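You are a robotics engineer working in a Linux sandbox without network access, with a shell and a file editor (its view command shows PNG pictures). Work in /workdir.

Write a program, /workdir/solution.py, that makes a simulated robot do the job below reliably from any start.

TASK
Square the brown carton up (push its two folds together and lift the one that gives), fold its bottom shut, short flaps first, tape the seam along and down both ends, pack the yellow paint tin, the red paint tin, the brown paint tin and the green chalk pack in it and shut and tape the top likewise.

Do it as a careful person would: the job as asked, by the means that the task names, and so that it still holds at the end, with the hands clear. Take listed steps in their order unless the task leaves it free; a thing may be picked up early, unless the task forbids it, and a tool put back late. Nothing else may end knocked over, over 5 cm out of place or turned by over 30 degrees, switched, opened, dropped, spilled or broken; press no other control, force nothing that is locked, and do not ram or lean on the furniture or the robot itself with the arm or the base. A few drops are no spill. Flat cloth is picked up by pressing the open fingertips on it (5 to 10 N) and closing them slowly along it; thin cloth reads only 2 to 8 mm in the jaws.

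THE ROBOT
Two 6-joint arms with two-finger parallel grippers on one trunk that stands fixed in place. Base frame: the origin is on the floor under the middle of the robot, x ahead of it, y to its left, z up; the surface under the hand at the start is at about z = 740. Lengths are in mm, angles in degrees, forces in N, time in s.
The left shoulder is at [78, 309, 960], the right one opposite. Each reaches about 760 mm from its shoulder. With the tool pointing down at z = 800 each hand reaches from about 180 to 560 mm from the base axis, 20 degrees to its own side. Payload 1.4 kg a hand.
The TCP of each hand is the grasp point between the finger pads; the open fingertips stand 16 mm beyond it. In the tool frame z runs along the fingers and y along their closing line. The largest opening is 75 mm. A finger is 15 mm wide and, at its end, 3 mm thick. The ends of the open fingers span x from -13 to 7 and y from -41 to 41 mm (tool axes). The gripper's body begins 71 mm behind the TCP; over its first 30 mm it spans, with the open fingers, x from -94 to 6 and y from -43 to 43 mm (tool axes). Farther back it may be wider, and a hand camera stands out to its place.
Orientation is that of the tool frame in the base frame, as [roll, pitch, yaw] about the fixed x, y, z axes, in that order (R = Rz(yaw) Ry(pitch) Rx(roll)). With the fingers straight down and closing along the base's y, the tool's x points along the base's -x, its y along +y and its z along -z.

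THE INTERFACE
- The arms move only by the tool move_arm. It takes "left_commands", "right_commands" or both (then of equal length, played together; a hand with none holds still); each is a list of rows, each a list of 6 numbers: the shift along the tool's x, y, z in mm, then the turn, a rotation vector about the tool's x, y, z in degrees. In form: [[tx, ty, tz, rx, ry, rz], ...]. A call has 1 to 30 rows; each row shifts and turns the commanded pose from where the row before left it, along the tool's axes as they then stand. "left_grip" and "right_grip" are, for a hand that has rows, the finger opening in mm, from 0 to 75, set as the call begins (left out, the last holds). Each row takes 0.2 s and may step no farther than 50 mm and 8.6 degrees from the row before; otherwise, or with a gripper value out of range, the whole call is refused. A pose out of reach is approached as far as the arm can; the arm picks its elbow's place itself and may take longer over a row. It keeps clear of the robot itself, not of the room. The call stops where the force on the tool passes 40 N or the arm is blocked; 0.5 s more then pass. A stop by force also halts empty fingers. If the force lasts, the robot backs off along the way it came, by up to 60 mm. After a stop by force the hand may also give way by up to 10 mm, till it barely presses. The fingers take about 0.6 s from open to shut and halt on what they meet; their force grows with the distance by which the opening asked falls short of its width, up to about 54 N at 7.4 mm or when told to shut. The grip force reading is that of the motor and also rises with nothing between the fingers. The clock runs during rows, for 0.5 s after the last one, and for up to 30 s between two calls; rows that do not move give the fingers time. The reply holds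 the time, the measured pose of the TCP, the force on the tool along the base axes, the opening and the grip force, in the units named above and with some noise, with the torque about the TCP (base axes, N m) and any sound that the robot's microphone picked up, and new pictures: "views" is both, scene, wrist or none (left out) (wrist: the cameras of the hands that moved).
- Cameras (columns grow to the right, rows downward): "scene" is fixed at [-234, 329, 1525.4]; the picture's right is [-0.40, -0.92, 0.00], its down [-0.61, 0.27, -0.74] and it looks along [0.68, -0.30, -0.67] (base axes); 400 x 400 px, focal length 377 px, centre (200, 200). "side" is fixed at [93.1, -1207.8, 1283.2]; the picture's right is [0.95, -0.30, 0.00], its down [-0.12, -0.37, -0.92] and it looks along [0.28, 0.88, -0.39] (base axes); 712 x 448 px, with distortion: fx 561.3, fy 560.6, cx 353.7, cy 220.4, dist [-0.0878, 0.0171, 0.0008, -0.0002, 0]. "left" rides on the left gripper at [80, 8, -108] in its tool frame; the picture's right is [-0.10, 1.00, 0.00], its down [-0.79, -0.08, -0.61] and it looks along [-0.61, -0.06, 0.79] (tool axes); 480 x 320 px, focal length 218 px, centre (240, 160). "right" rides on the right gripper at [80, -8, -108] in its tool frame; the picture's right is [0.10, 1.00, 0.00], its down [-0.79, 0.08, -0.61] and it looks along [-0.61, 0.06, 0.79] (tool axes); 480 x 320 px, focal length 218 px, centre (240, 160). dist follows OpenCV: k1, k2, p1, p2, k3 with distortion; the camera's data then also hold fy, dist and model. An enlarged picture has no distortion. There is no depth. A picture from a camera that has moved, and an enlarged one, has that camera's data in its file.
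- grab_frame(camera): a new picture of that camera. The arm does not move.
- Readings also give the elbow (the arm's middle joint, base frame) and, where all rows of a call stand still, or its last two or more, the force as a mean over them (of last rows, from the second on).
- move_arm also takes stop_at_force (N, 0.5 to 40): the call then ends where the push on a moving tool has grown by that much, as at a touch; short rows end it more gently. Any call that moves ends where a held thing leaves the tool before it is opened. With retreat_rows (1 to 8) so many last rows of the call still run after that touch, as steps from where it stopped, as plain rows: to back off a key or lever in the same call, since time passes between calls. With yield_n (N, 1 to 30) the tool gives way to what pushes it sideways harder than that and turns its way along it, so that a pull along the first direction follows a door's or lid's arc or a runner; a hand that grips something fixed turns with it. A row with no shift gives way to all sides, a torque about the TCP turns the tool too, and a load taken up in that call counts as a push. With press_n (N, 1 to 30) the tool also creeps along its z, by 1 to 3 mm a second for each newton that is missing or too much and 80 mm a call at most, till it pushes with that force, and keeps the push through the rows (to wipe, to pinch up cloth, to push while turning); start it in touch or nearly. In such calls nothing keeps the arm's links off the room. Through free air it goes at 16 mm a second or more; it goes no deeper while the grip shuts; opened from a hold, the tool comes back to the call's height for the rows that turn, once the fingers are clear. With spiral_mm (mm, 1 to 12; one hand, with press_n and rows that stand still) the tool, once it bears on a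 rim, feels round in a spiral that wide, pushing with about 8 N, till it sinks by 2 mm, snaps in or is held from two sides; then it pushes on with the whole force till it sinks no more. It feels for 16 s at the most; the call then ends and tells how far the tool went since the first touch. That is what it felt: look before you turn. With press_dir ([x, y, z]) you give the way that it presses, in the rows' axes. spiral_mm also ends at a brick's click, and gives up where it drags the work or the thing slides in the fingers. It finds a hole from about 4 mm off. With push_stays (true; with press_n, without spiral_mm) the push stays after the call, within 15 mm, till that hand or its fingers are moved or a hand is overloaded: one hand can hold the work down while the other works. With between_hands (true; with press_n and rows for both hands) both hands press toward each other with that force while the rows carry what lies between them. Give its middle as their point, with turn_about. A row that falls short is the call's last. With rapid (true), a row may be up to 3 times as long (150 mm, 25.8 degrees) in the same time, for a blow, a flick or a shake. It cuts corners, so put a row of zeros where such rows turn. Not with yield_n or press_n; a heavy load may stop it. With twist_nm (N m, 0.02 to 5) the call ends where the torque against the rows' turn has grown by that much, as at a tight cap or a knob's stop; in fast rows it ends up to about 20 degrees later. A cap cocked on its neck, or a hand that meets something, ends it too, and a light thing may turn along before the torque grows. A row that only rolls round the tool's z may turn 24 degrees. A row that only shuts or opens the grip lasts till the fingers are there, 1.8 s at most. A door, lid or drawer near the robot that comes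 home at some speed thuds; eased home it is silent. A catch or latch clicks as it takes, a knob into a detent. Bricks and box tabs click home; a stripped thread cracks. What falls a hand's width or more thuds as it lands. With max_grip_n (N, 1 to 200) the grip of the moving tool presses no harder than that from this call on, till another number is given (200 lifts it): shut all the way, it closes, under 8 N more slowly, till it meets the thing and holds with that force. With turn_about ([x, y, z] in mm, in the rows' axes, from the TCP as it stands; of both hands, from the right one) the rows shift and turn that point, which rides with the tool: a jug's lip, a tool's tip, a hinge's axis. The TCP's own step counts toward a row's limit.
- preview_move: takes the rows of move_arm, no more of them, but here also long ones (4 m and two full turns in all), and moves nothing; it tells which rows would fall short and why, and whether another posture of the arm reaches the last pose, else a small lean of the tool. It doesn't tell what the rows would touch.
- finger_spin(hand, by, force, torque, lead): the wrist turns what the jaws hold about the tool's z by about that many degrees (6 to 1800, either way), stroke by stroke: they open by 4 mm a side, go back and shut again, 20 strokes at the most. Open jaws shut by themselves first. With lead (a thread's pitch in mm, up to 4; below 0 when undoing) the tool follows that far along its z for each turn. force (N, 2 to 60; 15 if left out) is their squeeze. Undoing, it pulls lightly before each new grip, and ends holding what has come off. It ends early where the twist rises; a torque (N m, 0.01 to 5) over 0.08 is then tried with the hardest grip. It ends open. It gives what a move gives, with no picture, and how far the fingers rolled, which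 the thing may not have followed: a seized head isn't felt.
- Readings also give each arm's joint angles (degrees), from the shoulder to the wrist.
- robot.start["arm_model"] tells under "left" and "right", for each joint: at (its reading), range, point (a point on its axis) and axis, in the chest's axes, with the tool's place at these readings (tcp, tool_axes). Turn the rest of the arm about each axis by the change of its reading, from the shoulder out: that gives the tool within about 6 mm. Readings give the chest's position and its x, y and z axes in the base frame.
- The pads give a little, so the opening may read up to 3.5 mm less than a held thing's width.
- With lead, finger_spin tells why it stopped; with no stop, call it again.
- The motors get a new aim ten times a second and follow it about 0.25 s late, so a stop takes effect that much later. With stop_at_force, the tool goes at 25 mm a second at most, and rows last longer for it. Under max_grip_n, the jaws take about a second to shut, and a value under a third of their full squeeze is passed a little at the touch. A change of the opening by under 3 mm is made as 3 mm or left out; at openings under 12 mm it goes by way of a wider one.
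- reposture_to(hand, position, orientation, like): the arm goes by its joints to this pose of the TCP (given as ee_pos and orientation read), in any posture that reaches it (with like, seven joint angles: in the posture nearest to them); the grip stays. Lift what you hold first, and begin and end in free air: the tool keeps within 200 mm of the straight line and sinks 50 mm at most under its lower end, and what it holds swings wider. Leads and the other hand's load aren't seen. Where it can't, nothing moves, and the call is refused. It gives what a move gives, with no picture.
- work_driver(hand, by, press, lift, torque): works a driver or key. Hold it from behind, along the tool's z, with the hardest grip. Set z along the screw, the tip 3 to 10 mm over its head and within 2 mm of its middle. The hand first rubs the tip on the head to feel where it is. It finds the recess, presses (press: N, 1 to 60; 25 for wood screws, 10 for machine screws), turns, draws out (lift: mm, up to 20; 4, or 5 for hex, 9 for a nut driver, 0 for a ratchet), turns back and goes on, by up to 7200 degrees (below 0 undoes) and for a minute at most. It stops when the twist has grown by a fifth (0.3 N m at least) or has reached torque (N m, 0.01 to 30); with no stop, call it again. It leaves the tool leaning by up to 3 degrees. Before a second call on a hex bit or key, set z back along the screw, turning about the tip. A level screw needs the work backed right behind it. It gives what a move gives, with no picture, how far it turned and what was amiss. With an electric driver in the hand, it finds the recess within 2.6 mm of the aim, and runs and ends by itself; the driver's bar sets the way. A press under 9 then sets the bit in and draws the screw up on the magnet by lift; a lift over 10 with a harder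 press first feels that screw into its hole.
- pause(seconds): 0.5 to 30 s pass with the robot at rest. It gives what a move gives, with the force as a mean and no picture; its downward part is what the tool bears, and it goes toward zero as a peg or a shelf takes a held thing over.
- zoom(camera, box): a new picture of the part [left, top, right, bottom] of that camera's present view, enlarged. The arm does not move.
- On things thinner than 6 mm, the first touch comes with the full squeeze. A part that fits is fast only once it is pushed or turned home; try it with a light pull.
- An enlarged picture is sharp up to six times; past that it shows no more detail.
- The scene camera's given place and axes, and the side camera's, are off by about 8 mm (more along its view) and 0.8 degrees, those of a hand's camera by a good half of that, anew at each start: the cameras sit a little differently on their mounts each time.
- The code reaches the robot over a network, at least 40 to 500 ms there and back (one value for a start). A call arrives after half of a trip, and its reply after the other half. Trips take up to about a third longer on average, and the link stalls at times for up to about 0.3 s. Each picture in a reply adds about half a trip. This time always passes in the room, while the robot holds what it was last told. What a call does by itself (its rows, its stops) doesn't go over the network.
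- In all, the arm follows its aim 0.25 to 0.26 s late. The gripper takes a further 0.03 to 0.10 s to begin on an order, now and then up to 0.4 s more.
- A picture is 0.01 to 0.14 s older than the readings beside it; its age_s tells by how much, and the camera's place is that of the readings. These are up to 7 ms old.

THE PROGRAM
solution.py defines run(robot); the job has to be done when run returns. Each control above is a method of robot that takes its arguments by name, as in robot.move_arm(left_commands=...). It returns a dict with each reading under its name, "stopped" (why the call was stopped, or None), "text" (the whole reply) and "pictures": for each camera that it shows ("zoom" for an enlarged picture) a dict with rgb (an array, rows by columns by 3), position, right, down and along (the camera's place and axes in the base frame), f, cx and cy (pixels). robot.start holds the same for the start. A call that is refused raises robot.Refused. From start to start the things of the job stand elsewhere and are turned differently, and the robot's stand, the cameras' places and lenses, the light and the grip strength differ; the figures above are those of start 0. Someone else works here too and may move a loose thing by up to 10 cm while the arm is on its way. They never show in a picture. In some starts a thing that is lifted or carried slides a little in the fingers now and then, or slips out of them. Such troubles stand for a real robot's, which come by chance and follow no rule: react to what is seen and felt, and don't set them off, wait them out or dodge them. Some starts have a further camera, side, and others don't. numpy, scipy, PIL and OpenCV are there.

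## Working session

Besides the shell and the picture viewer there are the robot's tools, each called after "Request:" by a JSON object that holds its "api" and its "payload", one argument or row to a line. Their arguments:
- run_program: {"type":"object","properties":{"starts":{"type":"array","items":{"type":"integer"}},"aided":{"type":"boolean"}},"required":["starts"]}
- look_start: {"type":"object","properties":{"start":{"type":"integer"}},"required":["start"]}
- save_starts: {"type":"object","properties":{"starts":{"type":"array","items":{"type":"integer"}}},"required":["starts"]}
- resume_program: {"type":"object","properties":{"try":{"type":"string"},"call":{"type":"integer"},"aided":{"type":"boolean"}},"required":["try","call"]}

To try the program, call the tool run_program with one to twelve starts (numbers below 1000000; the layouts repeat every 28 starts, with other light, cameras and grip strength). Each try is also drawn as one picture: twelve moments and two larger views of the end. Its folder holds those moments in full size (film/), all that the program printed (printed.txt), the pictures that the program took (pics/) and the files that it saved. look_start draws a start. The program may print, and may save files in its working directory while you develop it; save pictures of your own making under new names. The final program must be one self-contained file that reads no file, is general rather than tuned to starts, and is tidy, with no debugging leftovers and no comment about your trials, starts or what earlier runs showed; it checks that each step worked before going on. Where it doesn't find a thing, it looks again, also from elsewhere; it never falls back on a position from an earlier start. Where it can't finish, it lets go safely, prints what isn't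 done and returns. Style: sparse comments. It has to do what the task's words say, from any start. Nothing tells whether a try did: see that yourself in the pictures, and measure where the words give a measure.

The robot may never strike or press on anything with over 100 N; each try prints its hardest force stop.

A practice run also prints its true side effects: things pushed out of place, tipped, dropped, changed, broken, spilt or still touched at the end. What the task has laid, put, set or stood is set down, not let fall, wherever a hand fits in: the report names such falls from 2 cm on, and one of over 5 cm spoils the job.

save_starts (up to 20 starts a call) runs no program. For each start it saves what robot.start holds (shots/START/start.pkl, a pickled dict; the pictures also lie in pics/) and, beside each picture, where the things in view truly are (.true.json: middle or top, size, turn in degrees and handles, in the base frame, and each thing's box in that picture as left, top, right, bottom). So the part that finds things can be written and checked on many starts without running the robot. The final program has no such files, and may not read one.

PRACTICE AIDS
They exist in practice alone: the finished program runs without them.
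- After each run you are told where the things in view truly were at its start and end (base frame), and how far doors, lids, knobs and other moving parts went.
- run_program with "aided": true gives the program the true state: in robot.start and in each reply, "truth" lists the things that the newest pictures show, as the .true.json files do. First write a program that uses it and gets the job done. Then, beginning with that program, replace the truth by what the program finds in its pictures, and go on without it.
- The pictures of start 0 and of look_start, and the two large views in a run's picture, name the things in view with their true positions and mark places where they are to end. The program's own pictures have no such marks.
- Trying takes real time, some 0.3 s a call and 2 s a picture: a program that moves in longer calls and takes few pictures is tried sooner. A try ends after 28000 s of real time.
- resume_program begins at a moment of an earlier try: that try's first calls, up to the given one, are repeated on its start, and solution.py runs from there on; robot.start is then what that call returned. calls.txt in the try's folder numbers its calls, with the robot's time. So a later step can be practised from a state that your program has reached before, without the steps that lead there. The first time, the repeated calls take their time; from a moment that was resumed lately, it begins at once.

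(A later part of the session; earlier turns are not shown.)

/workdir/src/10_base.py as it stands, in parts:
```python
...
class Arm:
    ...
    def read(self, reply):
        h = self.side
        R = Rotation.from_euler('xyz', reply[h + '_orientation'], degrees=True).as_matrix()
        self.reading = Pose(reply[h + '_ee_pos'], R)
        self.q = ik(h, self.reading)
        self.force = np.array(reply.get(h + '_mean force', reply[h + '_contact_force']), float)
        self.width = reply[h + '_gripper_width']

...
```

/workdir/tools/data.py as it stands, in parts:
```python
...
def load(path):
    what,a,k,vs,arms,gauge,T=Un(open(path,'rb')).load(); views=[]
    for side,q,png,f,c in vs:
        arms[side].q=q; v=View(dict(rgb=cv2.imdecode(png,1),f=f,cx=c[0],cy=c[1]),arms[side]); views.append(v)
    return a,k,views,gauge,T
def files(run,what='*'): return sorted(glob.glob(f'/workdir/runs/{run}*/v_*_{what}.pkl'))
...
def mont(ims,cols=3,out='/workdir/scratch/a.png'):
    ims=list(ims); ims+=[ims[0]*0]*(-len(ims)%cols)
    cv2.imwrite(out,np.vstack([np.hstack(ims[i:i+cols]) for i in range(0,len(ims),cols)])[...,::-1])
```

```bash
cd /workdir; for s in 0 1 2 4 5 7 8 9; do echo "--- $s"; grep -E "TROUBLE|STOP|FAILED|tape |missed|AGAIN|LIMIT|NEAR|heard|SHORT" runs/108_start$s/log.txt | grep -v "^[0-9]* roll" | grep -v "==" | cut -c1-220 | head -30; done
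```

```text
--- 0
141 STOP stopped in row 5 (left hand): the held thing left the tool; the commanded pose is now the measured one
141 TROUBLE the arm was stopped (stopped in row 5 (left hand): the held thing left the tool; the commanded pose is now the measured one) make_room clear_table park put travel move send send
218 SHORT 218 (row 6 (row 6: the arm would meet the other arm; short by 22.0 mm and 5.0 degrees))
218 STOP None
218 TROUBLE the arm was stopped (by the other arm) make_room calibrate study travel move send send
539 TRAVEL AGAIN right [-0.   2.4 -5.2  2.3 -0.3 -0.2]
623   heard snap
650 tape (1.00 None 1.00) [399 -153 -31.5 r0 s88 U90,90,90,90 L3,1,0,-3] ((0.67 0.74) (0.67 0.70) (0.16 0.28) (0.25 0.27))
690 TRAVEL AGAIN left [-1.3 -1.8  0.5  4.6  0.3 -3.5]
1055 TROUBLE the flap does not stay folded fold_long_flaps fold
1082 TROUBLE the flap is not between the fingers fold_long_flaps fold crease_long_flap pinch_flap check_pinch
1113 TROUBLE the flap is not between the fingers fold_long_flaps fold crease_long_flap pinch_flap check_pinch
1144 TROUBLE the flap is not between the fingers fold_long_flaps fold crease_long_flap pinch_flap check_pinch
1152 FAILED (, line 1800, in do , line 1657, in fold_long_flaps , line 1611, in fold , line 1666, in crease_long_flap , line 1360, in pinch_flap , line 1365, in check_pinch) Trouble('the flap is not between the fingers')
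--- 1
376 TRAVEL AGAIN right [ 0.1 -1.2  1.7 -5.   0.4 -0.2]
377 SHORT 377 (row 1 (row 1: joint 4 at its end (1 is at the shoulder); short by 10.0 mm and 4.0 degrees))
377 TRAVEL AGAIN right [ 0.1 -1.1  2.6 -5.   0.2 -0.2]
377 TROUBLE the arm does not get where it is sent square push_folds feel_for_fold travel
383 SHORT 383 (row 1 (row 1: joint 4 at its end (1 is at the shoulder); short by 32.0 mm and 3.0 degrees))
383   LIMIT right [-26.4  -9.   85.   11.  106.   62.  -28. ]
383 TRAVEL AGAIN right [ 14.   75.7 -47.8   4.7 -27.2  -2.1]
384 TRAVEL AGAIN right [ 0.2  4.9 -8.2  6.7  2.7 -2.8]
665 TROUBLE the roller has left the carton tape run_tape roll
778 TROUBLE the roller has left the carton tape run_tape roll
903   heard snap
927 tape (1.00 None 1.00) [477 -63 -16.1 r0 s88 U90,90,90,90 L2,2,3,0] ((0.65 0.75) (0.65 0.67) (0.18 0.19))
1013   LIMIT left [-11.4  24.   35.  168.  -99.   64.   16. ]
1014   LIMIT left [-11.3  24.   35.  168.  -99.   64.   16. ]
1014   LIMIT right [ -0.9   2.   30.  167.  -89.   34.    7. ]
1015   LIMIT left [ -7.7  25.   31.  168.  -96.   65.   16. ]
1428   heard snap
1455 tape (1.00 1.00 1.00) [476 -32 -29.9 r0 s93 U90,90,90,90 L90,90,90,90] ((0.67 0.76) (0.64 0.71) (0.27 0.38) (0.28 0.31) (0.23 0.24))
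--- 2
523   heard snap
550 tape (1.00 1.00 1.00) [460 -59 -26.1 r0 s87 U90,90,90,90 L1,1,0,-0] ((0.69 0.72) (0.61 0.65) (0.29 0.34) (0.57 0.58))
716 missed brown 0.00
1068   heard snap
1092 tape (1.00 1.00 1.00) [502 3 -28.3 r0 s94 U90,90,90,90 L90,90,90,90] ((0.63 0.73) (0.63 0.69) (0.16 0.26) (0.32 0.36) (0.15 0.17))
--- 4
496 TROUBLE the roller has left the carton tape run_tape roll
594   heard rip, rip
615 TROUBLE the roller has left the carton tape run_tape roll
725 TROUBLE the roller has left the carton tape run_tape roll
846   heard snap
873 tape (1.00 1.00 1.00) [468 -65 -27.0 r0 s87 U90,90,90,90 L2,3,2,0] ((0.66 0.73) (0.64 0.67) (0.34 0.39) (0.23 0.24))
1052 missed green 0.00
1361 TRAVEL AGAIN left [ 0.3  2.4 -4.3  2.7  0.2 -0.3]
1380   heard snap
1407 tape (1.00 1.00 1.00) [475 -31 -35.5 r0 s92 U90,90,90,90 L90,90,90,90] ((0.66 0.74) (0.65 0.69) (0.25 0.33) (0.28 0.33) (0.18 0.18))
--- 5
113 TROUBLE out of reach make_room clear_table park pick move steer
114   LIMIT left [-16.6  -7.   73.   20.   89.   49.  -88. ]
126 TROUBLE out of reach make_room clear_table park pick move steer
127   LIMIT left [-16.6  -7.   73.   20.   89.   49.  -88. ]
139 TROUBLE out of reach make_room clear_table park pick move steer
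140   LIMIT left [-16.6  -7.   73.   20.   89.   49.  -88. ]
152 TROUBLE out of reach make_room clear_table park pick move steer
153   LIMIT left [-16.6  -7.   73.   20.   89.   49.  -88. ]
154   LIMIT left [ -1.3  -3.   69.   36.   75.   49.  -83. ]
157 FAILED (, line 1800, in do , line 1488, in make_room , line 1283, in clear_table , line 1262, in park , line 1151, in pick , line 367, in move , line 322, in steer) Trouble('out of reach')
--- 7
164 STOP stopped in row 5 (left hand): the held thing left the tool; the commanded pose is now the measured one
164 TROUBLE the arm was stopped (stopped in row 5 (left hand): the held thing left the tool; the commanded pose is now the measured one) make_room clear_table park put travel move send send
638   heard rip, rip
665   heard snap
692 tape (1.00 0.62 1.00) [434 -3 -30.5 r0 s87 U90,90,90,90 L1,1,1,-2] ((0.69 0.73) (0.63 0.66) (0.29 0.40) (0.11 0.13) (0.30 0.30))
692 TROUBLE the tape does not lie along the seam and down both ends tape
779 TROUBLE the roller has left the carton tape run_tape roll
897 TROUBLE the roller has left the carton tape run_tape roll
1037   heard snap
1064 tape (1.00 0.25 1.00) [440 -3 -34.9 r0 s87 U90,90,90,90 L2,2,1,-2] ((0.69 0.73) (0.62 0.67) (0.12 0.29) (0.12 0.12) (0.24 0.28))
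1064 TROUBLE the tape does not lie along the seam and down both ends tape
1069 FAILED (, line 1800, in do , line 1697, in tape) Trouble('the tape does not lie along the seam and down both ends')
--- 8
321 TROUBLE out of reach square push_folds move steer
322   LIMIT left [-20.2   7.   76.   17.   89.   51.  -10. ]
594   heard snap
619 tape (1.00 1.00 1.00) [462 -59 -24.7 r0 s87 U90,90,90,90 L1,3,3,-1] ((0.65 0.72) (0.59 0.65) (0.42 0.52) (0.26 0.28))
1081   heard snap, rip
1107 tape (1.00 1.00 1.00) [473 2 -32.0 r0 s93 U90,90,90,90 L90,90,90,90] ((0.66 0.73) (0.62 0.68) (0.26 0.30) (0.40 0.45) (0.19 0.21))
--- 9
149 missed yellow 0.00
165 missed yellow 0.00
181 missed yellow 0.00
202 missed yellow 0.00
215 missed yellow 0.00
219 TROUBLE the yellow paint tin can not be picked up make_room clear_table park pick
239 missed yellow 0.00
269 missed yellow 0.00
287 TROUBLE the yellow paint tin can not be picked up make_room clear_table park pick
340 TROUBLE the yellow paint tin can not be picked up make_room clear_table park pick
393 TROUBLE the yellow paint tin can not be picked up make_room clear_table park pick
398 FAILED (, line 1800, in do , line 1488, in make_room , line 1283, in clear_table , line 1262, in park , line 1153, in pick) Trouble('the yellow paint tin can not be picked up')
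```

```bash
cd /workdir; awk '$1>=600 && $1<=700' runs/108_start1/log.txt | cut -c1-170; echo; awk '$1>=455 && $1<=500' runs/108_start4/log.txt | cut -c1-170
```

```text
601 inhand 0.97
610 inhand before
627 roll [-171.8    0.     7. ] [-2.2 -6.9  1.8  0. ] [0. 0. 0.] rip
628 roll [-161.8    0.     7. ] [-0.6 -1.7 -0.5  0.8] [-6.9 -0.9 -0. ] rip
629 roll [-151.8    0.     7. ] [ 1.1 -0.4 -0.2  0.7] [-8.5 -0.7 -0. ] 
630 roll [-141.8    0.     7. ] [-1.5 -0.1 -0.5  0.8] [-8.9 -0.6 -0. ] rip
631 roll [-133.8    0.     7. ] [ 1.3 -0.9 -0.2  0.7] [-9.  -0.3 -0. ] 
632 roll [-130.     0.     1.5] [-11.8  -1.8   0.3   0.8] [-9.9 -0.2 -0. ] 
633 roll [-120.     0.     1.5] [-5.3 -1.8 -1.9 -0.1] [-9.9 -0.4 -0. ] 
634 roll [-110.     0.     1.5] [ 4.  -0.9  1.  -0.6] [-9.9  0.6 -0. ] 
635 roll [-100.     0.     1.5] [12.5 -0.8 -0.1 -0.2] [-9.9  0.1 -0. ] 
636 roll [-88.    0.    1.5] [-4.4 -2.7  0.1  0.8] [-9.9  0.1 -0. ] 
637 roll [-88.   0.   7.] [-3.3 -0.3  0.   0.4] [-9.9  0.1 -0. ] rip
638 roll [-76.   0.   7.] [ 8.  -0.4 -0.   0.2] [-9.9  0.1 -0.3] 
639 roll [-63.   0.   7.] [10.  -0.   1.6  0.8] [-9.9  0.1 -0.7] rip
640 roll [-50.   0.   7.] [-0.6  0.1  1.1  1.6] [-9.9 -0.7 -0.8] rip
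641 roll [-35.   0.   7.] [-5.8 -0.   0.4  1.5] [-9.9 -1.3 -0.6] rip
644 roll [-20.    6.7   7. ] [-1.3 -0.8  0.   1.1] [-9.9 -1.4 -0.7] 
645 roll [-5.  13.3  7. ] [ 1.3 -0.8 -0.8  1. ] [-9.9 -1.5 -1.5] rip
646 roll [10. 20.  7.] [ 1.8 -1.2  0.5  1.1] [-9.9 -1.1 -2.3] rip
647 roll [25.  26.7  7. ] [ 1.5 -0.8  0.6  1.2] [-9.9 -1.3 -3.5] rip
648 roll [40.  33.3  7. ] [ 1.8 -0.9  1.   1.3] [-9.9 -1.6 -4.2] rip
649 roll [55. 40.  7.] [ 2.3 -0.7  1.9  1.5] [-9.9 -2.1 -5.1] rip
650 roll [70.  46.7  7. ] [-0.3 -0.7  3.4  1.7] [-9.9 -3.1 -5.8] rip
651 roll [82. 52.  7.] [-1.2 -0.2  1.8  1.6] [-9.9 -4.8 -6.5] rip
659 roll [90.  55.7  7. ] [ 2.1 -0.1  1.3  1.5] [-9.9 -5.7 -6.7] 
660 roll [95.  58.   1.5] [-17.2  -8.7   3.8   1.7] [-9.9 -6.3 -6.8] 
661 roll [105.   58.    1.5] [-23.7  -9.3  -8.9   0.3] [-9.9 -8.3 -6.8] 
662 roll [115.   58.    1.5] [ -9.2 -10.8  -8.5  -1. ] [-9.9 -3.8 -6.8] 
663 roll [125.   58.    1.5] [18.1 -8.8 -0.6 -1. ] [-9.9  0.4 -6.8] 
664 roll [137.   58.    1.5] [ -4.4 -10.3  -6.1   0.5] [-9.9  0.8 -6.8] 
665 roll [137.  58.   7.] [ 42.5 -28.5  -5.2   0.1] [-9.9  3.8  0. ] rip
665 TROUBLE the roller has left the carton tape run_tape roll
682 close gun [ 375.2 -554.4   44.3  741.9] [ 370.5 -557.2   44.8  740.9] 0.87 0.92 true [ 372.6 -559.5  769. ] 45.00 0
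689 look [498 -77 -10.7 r0 s88 U90,90,90,90 L3,0,2,-0] 0.87 | true [495.8 -76.  861. ] y-10.5 t90 s87
689 station taping_room [460 -60 -28] 10.00 -100.42
689 drag [497.7 -76.8 -10.7] [460. -60. -28.] (-90 73.50) ((55 150) (55 210)) [22.4 21.5]

462 roll [-171.8    0.     7. ] [-1.4 -4.6  2.8  0. ] [0. 0. 0.] rip
463 roll [-161.8    0.     7. ] [ 3.6 -1.3  0.7  0.8] [-4.6 -1.4 -0. ] 
464 roll [-151.8    0.     7. ] [1.4 0.4 0.8 1.1] [-5.9 -1.8 -0. ] rip
465 roll [-141.8    0.     7. ] [ 0.7 -0.3  0.9  1.2] [-5.4 -2.2 -0. ] rip
466 roll [-133.8    0.     7. ] [-0.3  0.2  0.5  1.3] [-5.8 -2.6 -0. ] 
467 roll [-130.     0.     1.5] [-10.2  -1.3  -0.6   1.2] [-5.6 -2.8 -0. ] 
468 roll [-120.     0.     1.5] [-9.8 -2.8 -1.2  0.4] [-5.6 -2.5 -0. ] 
469 roll [-110.     0.     1.5] [ 0.8 -2.6  0.1 -0.4] [-5.6 -1.9 -0. ] 
470 roll [-100.     0.     1.5] [ 9.4 -2.5  1.2 -0.3] [-5.6 -2.  -0. ] 
471 roll [-88.    0.    1.5] [-4.2 -3.4 -1.   0.4] [-5.6 -2.6 -0. ] 
472 roll [-88.   0.   7.] [-3.2 -0.9 -0.4  0.1] [-5.6 -2.1 -0. ] rip
473 roll [-76.   0.   7.] [ 7.7 -0.  -0.3 -0.2] [-5.6 -1.9 -0.9] 
474 roll [-63.   0.   7.] [7.4 0.1 0.4 0.5] [-5.6 -1.7 -0.9] rip
475 roll [-50.   0.   7.] [-1.4  0.2  1.6  1.1] [-5.6 -1.9 -0.8] rip
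476 roll [-35.   0.   7.] [-2.7 -0.3 -0.4  0.9] [-5.6 -2.7 -0.6] rip
479 roll [-20.    6.7   7. ] [ 0.2 -0.4 -1.1  0.7] [-5.6 -2.5 -0.9] rip
480 roll [-5.  13.3  7. ] [-3.6 -0.3 -1.2  0.7] [-5.6 -2.  -1.3] rip
481 roll [10. 20.  7.] [ 0.6 -0.4 -1.   0.5] [-5.6 -1.4 -1.6] rip
482 roll [25.  26.7  7. ] [ 0.5 -0.  -0.5  0.5] [-5.6 -0.9 -2. ] rip
483 roll [40.  33.3  7. ] [-0.3 -0.4 -0.2  0.5] [-5.6 -0.6 -2. ] rip
484 roll [55. 40.  7.] [-1.2 -0.4  0.7  0.5] [-5.6 -0.5 -2.4] rip
485 roll [70.  46.7  7. ] [-0.4 -0.7 -1.1  0.4] [-5.6 -0.9 -2.8] rip
486 roll [82. 52.  7.] [ 1.7 -0.2 -0.2  0.4] [-5.6 -0.3 -3.5] 
490 roll [90.  55.7  7. ] [ 0.9 -0.1  0.1  0.5] [-5.6 -0.2 -3.6] rip
491 roll [95.  58.   1.5] [-4.  -4.4  1.   0.6] [-5.6 -0.3 -3.7] 
492 roll [105.   58.    1.5] [-5.2 -6.8 -1.8  0.3] [-5.6 -0.8 -3.7] 
493 roll [115.   58.    1.5] [ 1.9 -7.7 -7.2 -0.1] [-5.6  0.2 -3.7] 
494 roll [125.   58.    1.5] [ 7.3 -7.4 -1.8  0. ] [-5.6  3.7 -3.7] 
495 roll [137.   58.    1.5] [ 0.8 -7.3  0.6  0.6] [-5.6  4.6 -3.7] 
496 roll [137.  58.   7.] [ 40.2 -22.9  -4.7   0.7] [-5.6  4.3  0. ] rip
496 TROUBLE the roller has left the carton tape run_tape roll
```

```bash
cd /workdir; for s in 0 1 2 4 7 8; do echo "--- $s"; grep -E "roll \[(-171.8|-161|-133|-35|82|137|146|171.8 +58)|TROUBLE the roller|snap" runs/108_start$s/log.txt | cut -c1-100 | awk '{printf "%s\n",$0}' | sed 's/  */ /g' | head -60; done | cut -c1-90 | head -230
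```

```text
--- 0
576 roll [-171.8 0. 7. ] [ 1.5 -4.4 1.6 0. ] [0. 0. 0.] rip
577 roll [-161.8 0. 7. ] [ 1.6 -0.9 0.6 0.8] [-4.4 -0.8 -0. ] rip
580 roll [-133.8 0. 7. ] [-0.1 -1.3 -0.3 1.1] [-7.2 -2.2 -0. ] 
592 roll [-35. 0. 7.] [-6.1 0.1 0.3 1.4] [-8.5 -1. -1.4] rip
602 roll [82. 52. 7.] [ 1.7 -0.7 1.4 1.1] [-8.5 -4.8 -2.8] rip
615 roll [137. 58. 1.5] [ -0.2 -10. -0.2 1.3] [-8.5 -0.1 -4.5] 
616 roll [137. 58. 7.] [ 1.1 -11.4 -1.6 1.3] [-8.5 -0. 0. ] rip
617 roll [146. 58. 7.] [ 1.5 -2.2 5.8 1.4] [ 2.8 0.7 -0. ] 
620 roll [171.8 58. 7. ] [-0.9 0.4 -0.2 1.7] [ 4.9 -7.5 -0. ] rip
623 heard snap
623 roll [171.8 40. 5. ] [0.1 1.7 1.3 1.3] [ 4.6 -6.3 -0. ] snap
--- 1
627 roll [-171.8 0. 7. ] [-2.2 -6.9 1.8 0. ] [0. 0. 0.] rip
628 roll [-161.8 0. 7. ] [-0.6 -1.7 -0.5 0.8] [-6.9 -0.9 -0. ] rip
631 roll [-133.8 0. 7. ] [ 1.3 -0.9 -0.2 0.7] [-9. -0.3 -0. ] 
641 roll [-35. 0. 7.] [-5.8 -0. 0.4 1.5] [-9.9 -1.3 -0.6] rip
651 roll [82. 52. 7.] [-1.2 -0.2 1.8 1.6] [-9.9 -4.8 -6.5] rip
664 roll [137. 58. 1.5] [ -4.4 -10.3 -6.1 0.5] [-9.9 0.8 -6.8] 
665 roll [137. 58. 7.] [ 42.5 -28.5 -5.2 0.1] [-9.9 3.8 0. ] rip
665 TROUBLE the roller has left the carton tape run_tape roll
740 roll [-171.8 0. 7. ] [ 1.6 -5.2 2. 0. ] [0. 0. 0.] rip
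741 roll [-161.8 0. 7. ] [ 2.9 -0.4 0. 0.8] [-5.2 -1. -0. ] 
744 roll [-133.8 0. 7. ] [-0.2 -0.2 0.4 1.1] [-5.8 -1.5 -0. ] rip
754 roll [-35. 0. 7.] [-1.9 -0.3 0.1 1. ] [-5.9 -0.6 1.4] rip
764 roll [82. 52. 7.] [-0.2 -0.9 0.5 1.5] [-5.9 -3.1 -4.6] 
777 roll [137. 58. 1.5] [-2.4 -8.9 -4.3 0.4] [-5.9 -0.6 -5.9] 
778 roll [137. 58. 7.] [ 40.2 -28.4 -8. 0.2] [-5.9 1.5 0. ] rip
778 TROUBLE the roller has left the carton tape run_tape roll
858 roll [-171.8 0. 7. ] [-4.9 -5.3 2.7 0. ] [0. 0. 0.] rip
859 roll [-161.8 0. 7. ] [ 0.6 -3.7 0.4 0.8] [-5.3 -1.4 -0. ] rip
862 roll [-133.8 0. 7. ] [-2.6 0.3 0.1 0.5] [-9.2 -2.7 -0. ] 
872 roll [-35. 0. 7.] [-0.1 -0.2 -0.3 1. ] [-8.9 -1. -0.2] 
882 roll [82. 52. 7.] [ 0.4 -0.4 1.1 1.4] [-8.9 -2.7 -6. ] 
895 roll [137. 58. 1.5] [ -4.4 -10.5 -5.5 0.6] [-8.9 0.7 -6.8] 
896 roll [137. 58. 7.] [ -8.7 -11.8 -6.6 0.3] [-8.9 3.5 0. ] rip
897 roll [146. 58. 7.] [-2.4 -4.8 8.3 -0.4] [ 2.9 6.8 -0. ] 
900 roll [171.8 58. 7. ] [ 0.1 -0.1 2.3 -0.1] [13.8 -5.4 -0. ] 
903 heard snap
903 roll [171.8 40. 5. ] [-0.7 0.7 0.2 -0.2] [15.1 -6.1 -0. ] snap
1382 roll [-171.8 0. 7. ] [ 0. -6.9 5.2 0. ] [0. 0. 0.] rip
1383 roll [-161.8 0. 7. ] [-2.2 -0.4 4.2 0.8] [-6.9 -2.6 -0. ] rip
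1386 roll [-133.8 0. 7. ] [ 1.8 0. -0.1 0.7] [-6.6 -5.8 -0. ] 
1397 roll [-35. 0. 7.] [0.9 0. 0.7 1.4] [-6.5 -2.9 -3.3] rip
1407 roll [82. 52. 7.] [0.6 0.3 1.8 1.7] [-6.5 -6.8 -7.7] 
1420 roll [137. 58. 1.5] [ 0.6 -10.7 -2. -0.2] [-6.5 -1.8 -7.6] 
1421 roll [137. 58. 7.] [ -3.8 -10.7 -2.2 -0.2] [-6.5 -0.8 0. ] rip
1422 roll [146. 58. 7.] [ 0. -0.9 7.8 -0.5] [ 4.2 0.3 -0. ] 
1425 roll [171.8 58. 7. ] [-0.7 0.2 1. -0.1] [ 4.8 -9.9 -0. ] rip
1428 heard snap
1428 roll [171.8 40. 5. ] [-1.8 0.7 -0.2 -0.6] [ 6. -8.7 -0. ] snap
--- 2
478 roll [-171.8 0. 7. ] [ 1.2 -6.1 1.3 0. ] [0. 0. 0.] rip
479 roll [-161.8 0. 7. ] [ 4.8 -0.5 -0.1 0.8] [-6.1 -0.7 -0. ] 
482 roll [-133.8 0. 7. ] [ 0. -0.5 1.1 1.6] [-6.9 -0.7 -0. ] rip
492 roll [-35. 0. 7.] [-3.1 0.3 -0.3 1. ] [-7.4 -4.3 -0.6] 
502 roll [82. 52. 7.] [ 1. -0.2 -0.1 0.3] [-7.4 -1.9 -4.6] 
515 roll [137. 58. 1.5] [ 1. -8.5 -0.3 0.4] [-7.4 4.3 -5.6] 
516 roll [137. 58. 7.] [ 0.3 -9.8 -1.5 0.4] [-7.4 4.5 0. ] rip
517 roll [146. 58. 7.] [ 3.3 -0.4 8.7 0.5] [ 2.4 5.2 -0. ] 
520 roll [171.8 58. 7. ] [-1.5 0.5 -1.2 1. ] [ 1.4 -3.2 -0. ] rip
523 heard snap
523 roll [171.8 40. 5. ] [-1.1 1.3 1.2 0.5] [ 2.5 -1.9 -0. ] snap
1023 roll [-171.8 0. 7. ] [-1.5 -5.1 1.6 0. ] [0. 0. 0.] rip
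1024 roll [-161.8 0. 7. ] [-1.5 -0.5 4.1 0.8] [-5.1 -0.8 -0. ] rip
1027 roll [-133.8 0. 7. ] [1. 0.3 0.2 0.6] [-4.8 -5.2 -0. ] 
1037 roll [-35. 0. 7.] [-2.8 -0. 1. 1.2] [-4.5 -5.7 -1.9] rip
1047 roll [82. 52. 7.] [-1.1 0.1 -0. 0.4] [-4.5 -3.7 -5.4] rip
1060 roll [137. 58. 1.5] [ 2.3 -5.3 1.2 0.3] [-4.5 2.9 -5.2] 
1061 roll [137. 58. 7.] [-3.6 -6.8 -3.2 0.5] [-4.5 2.3 0. ] rip
1062 roll [146. 58. 7.] [ 0.3 -0.4 4.3 0.2] [ 2.3 3.9 -0. ] 
1065 roll [171.8 58. 7. ] [0.8 0.1 0.5 0.7] [ 2.1 -2.9 -0. ] rip
1068 heard snap
1068 roll [171.8 40. 5. ] [-4.1 0.5 0.6 -0. ] [ 3.4 -1.4 -0. ] snap
--- 4
462 roll [-171.8 0. 7. ] [-1.4 -4.6 2.8 0. ] [0. 0. 0.] rip
463 roll [-161.8 0. 7. ] [ 3.6 -1.3 0.7 0.8] [-4.6 -1.4 -0. ] 
466 roll [-133.8 0. 7. ] [-0.3 0.2 0.5 1.3] [-5.8 -2.6 -0. ] 
476 roll [-35. 0. 7.] [-2.7 -0.3 -0.4 0.9] [-5.6 -2.7 -0.6] rip
486 roll [82. 52. 7.] [ 1.7 -0.2 -0.2 0.4] [-5.6 -0.3 -3.5] 
495 roll [137. 58. 1.5] [ 0.8 -7.3 0.6 0.6] [-5.6 4.6 -3.7] 
496 roll [137. 58. 7.] [ 40.2 -22.9 -4.7 0.7] [-5.6 4.3 0. ] rip
496 TROUBLE the roller has left the carton tape run_tape roll
577 roll [-171.8 0. 7. ] [-0.9 -1.7 2.9 0. ] [0. 0. 0.] rip
578 roll [-161.8 0. 7. ] [ 0.8 -0.4 2.5 0.8] [-1.7 -1.4 -0. ] rip
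581 roll [-133.8 0. 7. ] [ 0.7 -0.6 -0.6 0.7] [-2.2 -3.5 -0. ] 
591 roll [-35. 0. 7.] [ 0.8 -0. 0.1 0.7] [-2.8 -1.9 -2.6] 
601 roll [82. 52. 7.] [ 1.1 -0.1 1.9 0.5] [-2.8 0.9 -4.8] rip
614 roll [137. 58. 1.5] [ 0.7 -10.7 -2.2 0.6] [-2.8 6.7 -5.1] 
615 roll [137. 58. 7.] [ 40.1 -24.4 -4. 0.6] [-2.8 7.8 0. ] rip
615 TROUBLE the roller has left the carton tape run_tape roll
686 roll [-171.8 0. 7. ] [-1.1 -2.2 1. 0. ] [0. 0. 0.] rip
687 roll [-161.8 0. 7. ] [ 1.6 -0.6 -0.2 0.8] [-2.2 -0.5 -0. ] rip
690 roll [-133.8 0. 7. ] [ 0.3 -0.1 0.1 0.8] [-3.3 -0.4 -0. ] 
701 roll [-35. 0. 7.] [-0.6 -0.3 -0.5 0.8] [-3.5 -1.2 -2.8] rip
711 roll [82. 52. 7.] [ 0.5 -0.1 0.5 0.4] [-3.5 0.3 -5. ] rip
724 roll [137. 58. 1.5] [-1.3 -7.9 0.3 0.4] [-3.5 7. -5.1] 
725 roll [137. 58. 7.] [ 40.4 -23.6 -3.7 0.3] [-3.5 6.9 0. ] rip
725 TROUBLE the roller has left the carton tape run_tape roll
800 roll [-171.8 0. 7. ] [-2.1 -3.5 2.4 0. ] [0. 0. 0.] rip
801 roll [-161.8 0. 7. ] [-0.8 -0.3 1.1 0.8] [-3.5 -1.2 -0. ] rip
804 roll [-133.8 0. 7. ] [-1. -0.1 0.2 0.8] [-4. -2.3 -0. ] 
814 roll [-35. 0. 7.] [-2. 0. -0.8 0.8] [-4.2 -1.3 -1.9] rip
824 roll [82. 52. 7.] [ 1.4 0.1 -0.1 0.4] [-4.2 0.3 -4.2] 
837 roll [137. 58. 1.5] [ 3.3 -7.7 1.8 0.2] [-4.2 6.8 -4.3] 
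838 roll [137. 58. 1.5] [ 1.3 -7.8 -0.4 0.5] [-5. 5.9 -4.3] 
839 roll [137. 58. 7.] [ -1.2 -10.1 -3.3 0.6] [-5. 6.1 0. ] rip
840 roll [146. 58. 7.] [ 1.9 -5. 5.1 0.5] [ 5.2 7.7 -0. ] 
843 roll [171.8 58. 7. ] [ 0.2 -0.1 2.9 1. ] [10.4 -1.2 -0. ] 
846 heard snap
846 roll [171.8 40. 5. ] [-2.7 1.5 -1.4 0.3] [11.4 -0. -0. ] snap
1336 roll [-171.8 0. 7. ] [-0.8 -4.3 1.8 0. ] [0. 0. 0.] rip
1337 roll [-161.8 0. 7. ] [-2.1 -0.2 3.8 0.8] [-4.3 -0.9 -0. ] rip
1340 roll [-133.8 0. 7. ] [ 1.5 -0.1 -0.6 0.4] [-4.1 -4.2 -0. ] 
1350 roll [-35. 0. 7.] [-1.5 0.4 0.2 1. ] [-4.2 -1.3 -1.7] rip
1360 roll [82. 52. 7.] [-0.5 0.1 -0.5 0.6] [-4.2 1.2 -3.5] 
1372 roll [137. 58. 1.5] [ 0.8 -6.3 0.3 0.8] [-4.2 5.4 -3.6] 
1373 roll [137. 58. 7.] [-2.7 -6. 0.2 0.9] [-4.2 5.3 0. ] rip
1374 roll [146. 58. 7.] [ 1.4 -0.4 4.3 0.6] [ 1.8 5.2 -0. ] 
1377 roll [171.8 58. 7. ] [-0.1 -0. 0.5 0.9] [ 1.4 -0. -0. ] rip
1380 heard snap
1380 roll [171.8 40. 5. ] [-3.6 0.7 0.8 0.2] [ 2.6 0.8 -0. ] snap
--- 7
621 roll [-171.8 0. 7. ] [-2.3 -8.9 1.2 0. ] [0. 0. 0.] rip
622 roll [-161.8 0. 7. ] [-2.2 -0.9 2.3 0.8] [-8.9 -0.6 -0. ] rip
625 roll [-133.8 0. 7. ] [-0.4 -0.2 0.9 0.8] [-9.5 -3.4 -0. ] 
635 roll [-35. 0. 7.] [-0.4 0.2 0.4 1.1] [-9.6 -4.4 0.5] rip
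645 roll [82. 52. 7.] [ 0.6 -0.4 -1.7 0.7] [-9.6 -4.6 -4.9] 
657 roll [137. 58. 1.5] [ 2. -6.9 -0.1 -0. ] [-9.6 1.1 -5.8] 
658 roll [137. 58. 7.] [ -2. -11.5 -4. 0.1] [-9.6 1.2 0. ] rip
659 roll [146. 58. 7.] [ 1.4 -2.8 4.8 -0. ] [ 1.9 3.2 -0. ] 
662 roll [171.8 58. 7. ] [1.2 0.1 2.2 0.7] [ 5.1 -3. -0. ] rip
665 heard snap
665 roll [171.8 40. 5. ] [-1.7 0.9 1.7 0.3] [ 5.5 -4.8 -0. ] snap
741 roll [-171.8 0. 7. ] [-1.4 -7.1 -0.5 0. ] [0. 0. 0.] rip
742 roll [-161.8 0. 7. ] [ 5.7 -0.6 -0. 0.8] [-7.1 0.2 -0. ] 
745 roll [-133.8 0. 7. ] [-2. 0.1 2.6 1.3] [-7.4 -1.9 -0. ] 
755 roll [-35. 0. 7.] [-1. 0. -0.1 1. ] [-7.3 -6.1 -0.6] rip
765 roll [82. 52. 7.] [ 0.4 -0.6 -0.6 0.8] [-7.3 -6.3 -5.6] rip
778 roll [137. 58. 1.5] [-0.6 -9.3 -0.9 -0.4] [-7.3 2.9 -6.8] 
779 roll [137. 58. 7.] [ 43.1 -25.5 -3.9 -0.4] [-7.3 3.4 0. ] rip
779 TROUBLE the roller has left the carton tape run_tape roll
859 roll [-171.8 0. 7. ] [-2. -7.8 0.2 0. ] [0. 0. 0.] rip
860 roll [-161.8 0. 7. ] [ 1.6 -1. 1.3 0.8] [-7.8 -0.1 -0. ] 
863 roll [-133.8 0. 7. ] [-0.3 -0.1 0.6 0.9] [-8.5 -1.8 -0. ] 
873 roll [-35. 0. 7.] [-1.4 0. -1.2 0.9] [-8.6 -5.7 2.2] rip
883 roll [82. 52. 7.] [ 0. -0.9 -1.3 0.6] [-8.6 -3.9 -3.9] rip
896 roll [137. 58. 1.5] [ 0.4 -9.5 -1.1 -0.2] [-8.6 3.5 -5.3] 
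897 roll [137. 58. 7.] [ 41.7 -23.6 -3.3 -0.2] [-8.6 4.1 0. ] rip
897 TROUBLE the roller has left the carton tape run_tape roll
992 roll [-171.8 0. 7. ] [-0.5 -0.1 -1.4 0. ] [0. 0. 0.] rip
993 roll [-161.8 0. 7. ] [ 0.1 -0.3 -0.1 0.8] [-0.1 0.7 -0. ] rip
996 roll [-133.8 0. 7. ] [-1.1 0.2 1.9 1.2] [-0. -0.2 -0. ] 
1006 roll [-35. 0. 7.] [0.8 0.3 0.7 0.6] [ 0.1 -4. -1.4] rip
1016 roll [82. 52. 7.] [-0.1 -0.1 -0.3 0.4] [ 0.1 -2.7 -6.3] rip
1029 roll [137. 58. 1.5] [ 1.9 -8. 1.1 -0.3] [ 0.1 5.9 -7.1] 
1030 roll [137. 58. 7.] [-1.6 -9.8 -1.8 -0.2] [0.1 5.3 0. ] rip
1031 roll [146. 58. 7.] [ 2.4 -0.5 7.4 -0.3] [ 9.9 6.2 -0. ] 
1034 roll [171.8 58. 7. ] [0.4 0.5 0.3 0.6] [ 9.3 -2.2 -0. ] rip
1037 heard snap
1037 roll [171.8 40. 5. ] [-0.8 1.1 3.2 -0.1] [ 9.7 -2. -0. ] snap
--- 8
548 roll [-171.8 0. 7. ] [ 3.9 -3.9 0.4 0. ] [0. 0. 0.] rip
549 roll [-161.8 0. 7. ] [ 4.4 -0.3 0.1 0.8] [-3.9 -0.2 -0. ] 
552 roll [-133.8 0. 7. ] [-0.8 -0.9 0.1 1.3] [-4.2 -1.2 -0. ] 
563 roll [-35. 0. 7.] [-1. 0.2 -0. 0.8] [-5.1 -1.2 -1.6] 
573 roll [82. 52. 7.] [ 1.9 -0.3 -1. 0.1] [-5.1 3.8 -2.3] 
586 roll [137. 58. 1.5] [ 2.2 -6.9 -2.3 0.5] [-5.1 6.8 -2.5] 
587 roll [137. 58. 7.] [-1.6 -7.7 -1.8 0.7] [-5.1 8. 0. ] rip
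588 roll [146. 58. 7.] [ 3.8 -0.5 7.2 0.5] [ 2.7 8.9 -0. ] 
591 roll [171.8 58. 7. ] [1.9 0.3 0.6 1.4] [ 3.3 1. -0. ] 
594 heard snap
594 roll [171.8 40. 5. ] [-2.2 0.9 -0.5 1. ] [ 4.5 2.4 -0. ] snap
1039 roll [-171.8 0. 7. ] [-2.2 -3.5 3.6 0. ] [0. 0. 0.] rip
1040 roll [-161.8 0. 7. ] [-4. 0.2 4.2 0.8] [-3.5 -1.8 -0. ] rip
1043 roll [-133.8 0. 7. ] [-0.7 0.2 -1.1 0.1] [-2. -5.4 -0. ] 
1053 roll [-35. 0. 7.] [-2. 0.4 0. 0.8] [-1.8 -0.1 -1.7] rip
1063 roll [82. 52. 7.] [-0. 0.4 0.6 0.7] [-1.8 3.1 -2.1] rip
1075 roll [137. 58. 1.5] [ 1.8 -4.8 1. 0.9] [-1.8 5.7 -1.7] 
1076 roll [137. 58. 7.] [-1. -5.4 -1.5 1. ] [-1.8 5.2 0. ] rip
1077 roll [146. 58. 7.] [ 2.4 -0.2 3.6 0.9] [ 3.6 6. -0. ] 
1080 roll [171.8 58. 7. ] [0.9 0.3 0.3 1.5] [ 2.5 1.3 -0. ] rip
1081 heard snap, rip
1081 roll [171.8 52. 5. ] [-6.5 -1.7 -3.5 1.5] [ 2.2 1.1 -0. ] snap, rip
```

```bash
cd /workdir; cat > scratch/t1.py <<'E'
exec(open('/workdir/tools/data.py').read())
ims=[]
for f in files('108_start7','tape')[:1]+files('108_start1','tape')[:1]:
    a,k,views,g,T=load(f); print(f,len(views))
    for v in views[-3:]: ims.append(np.uint8(v.rgb))
mont(ims,3)
E
python3 scratch/t1.py
```

```text
/workdir/runs/108_start7/v_0692_tape.pkl 3
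/workdir/runs/108_start1/v_0927_tape.pkl 3
```

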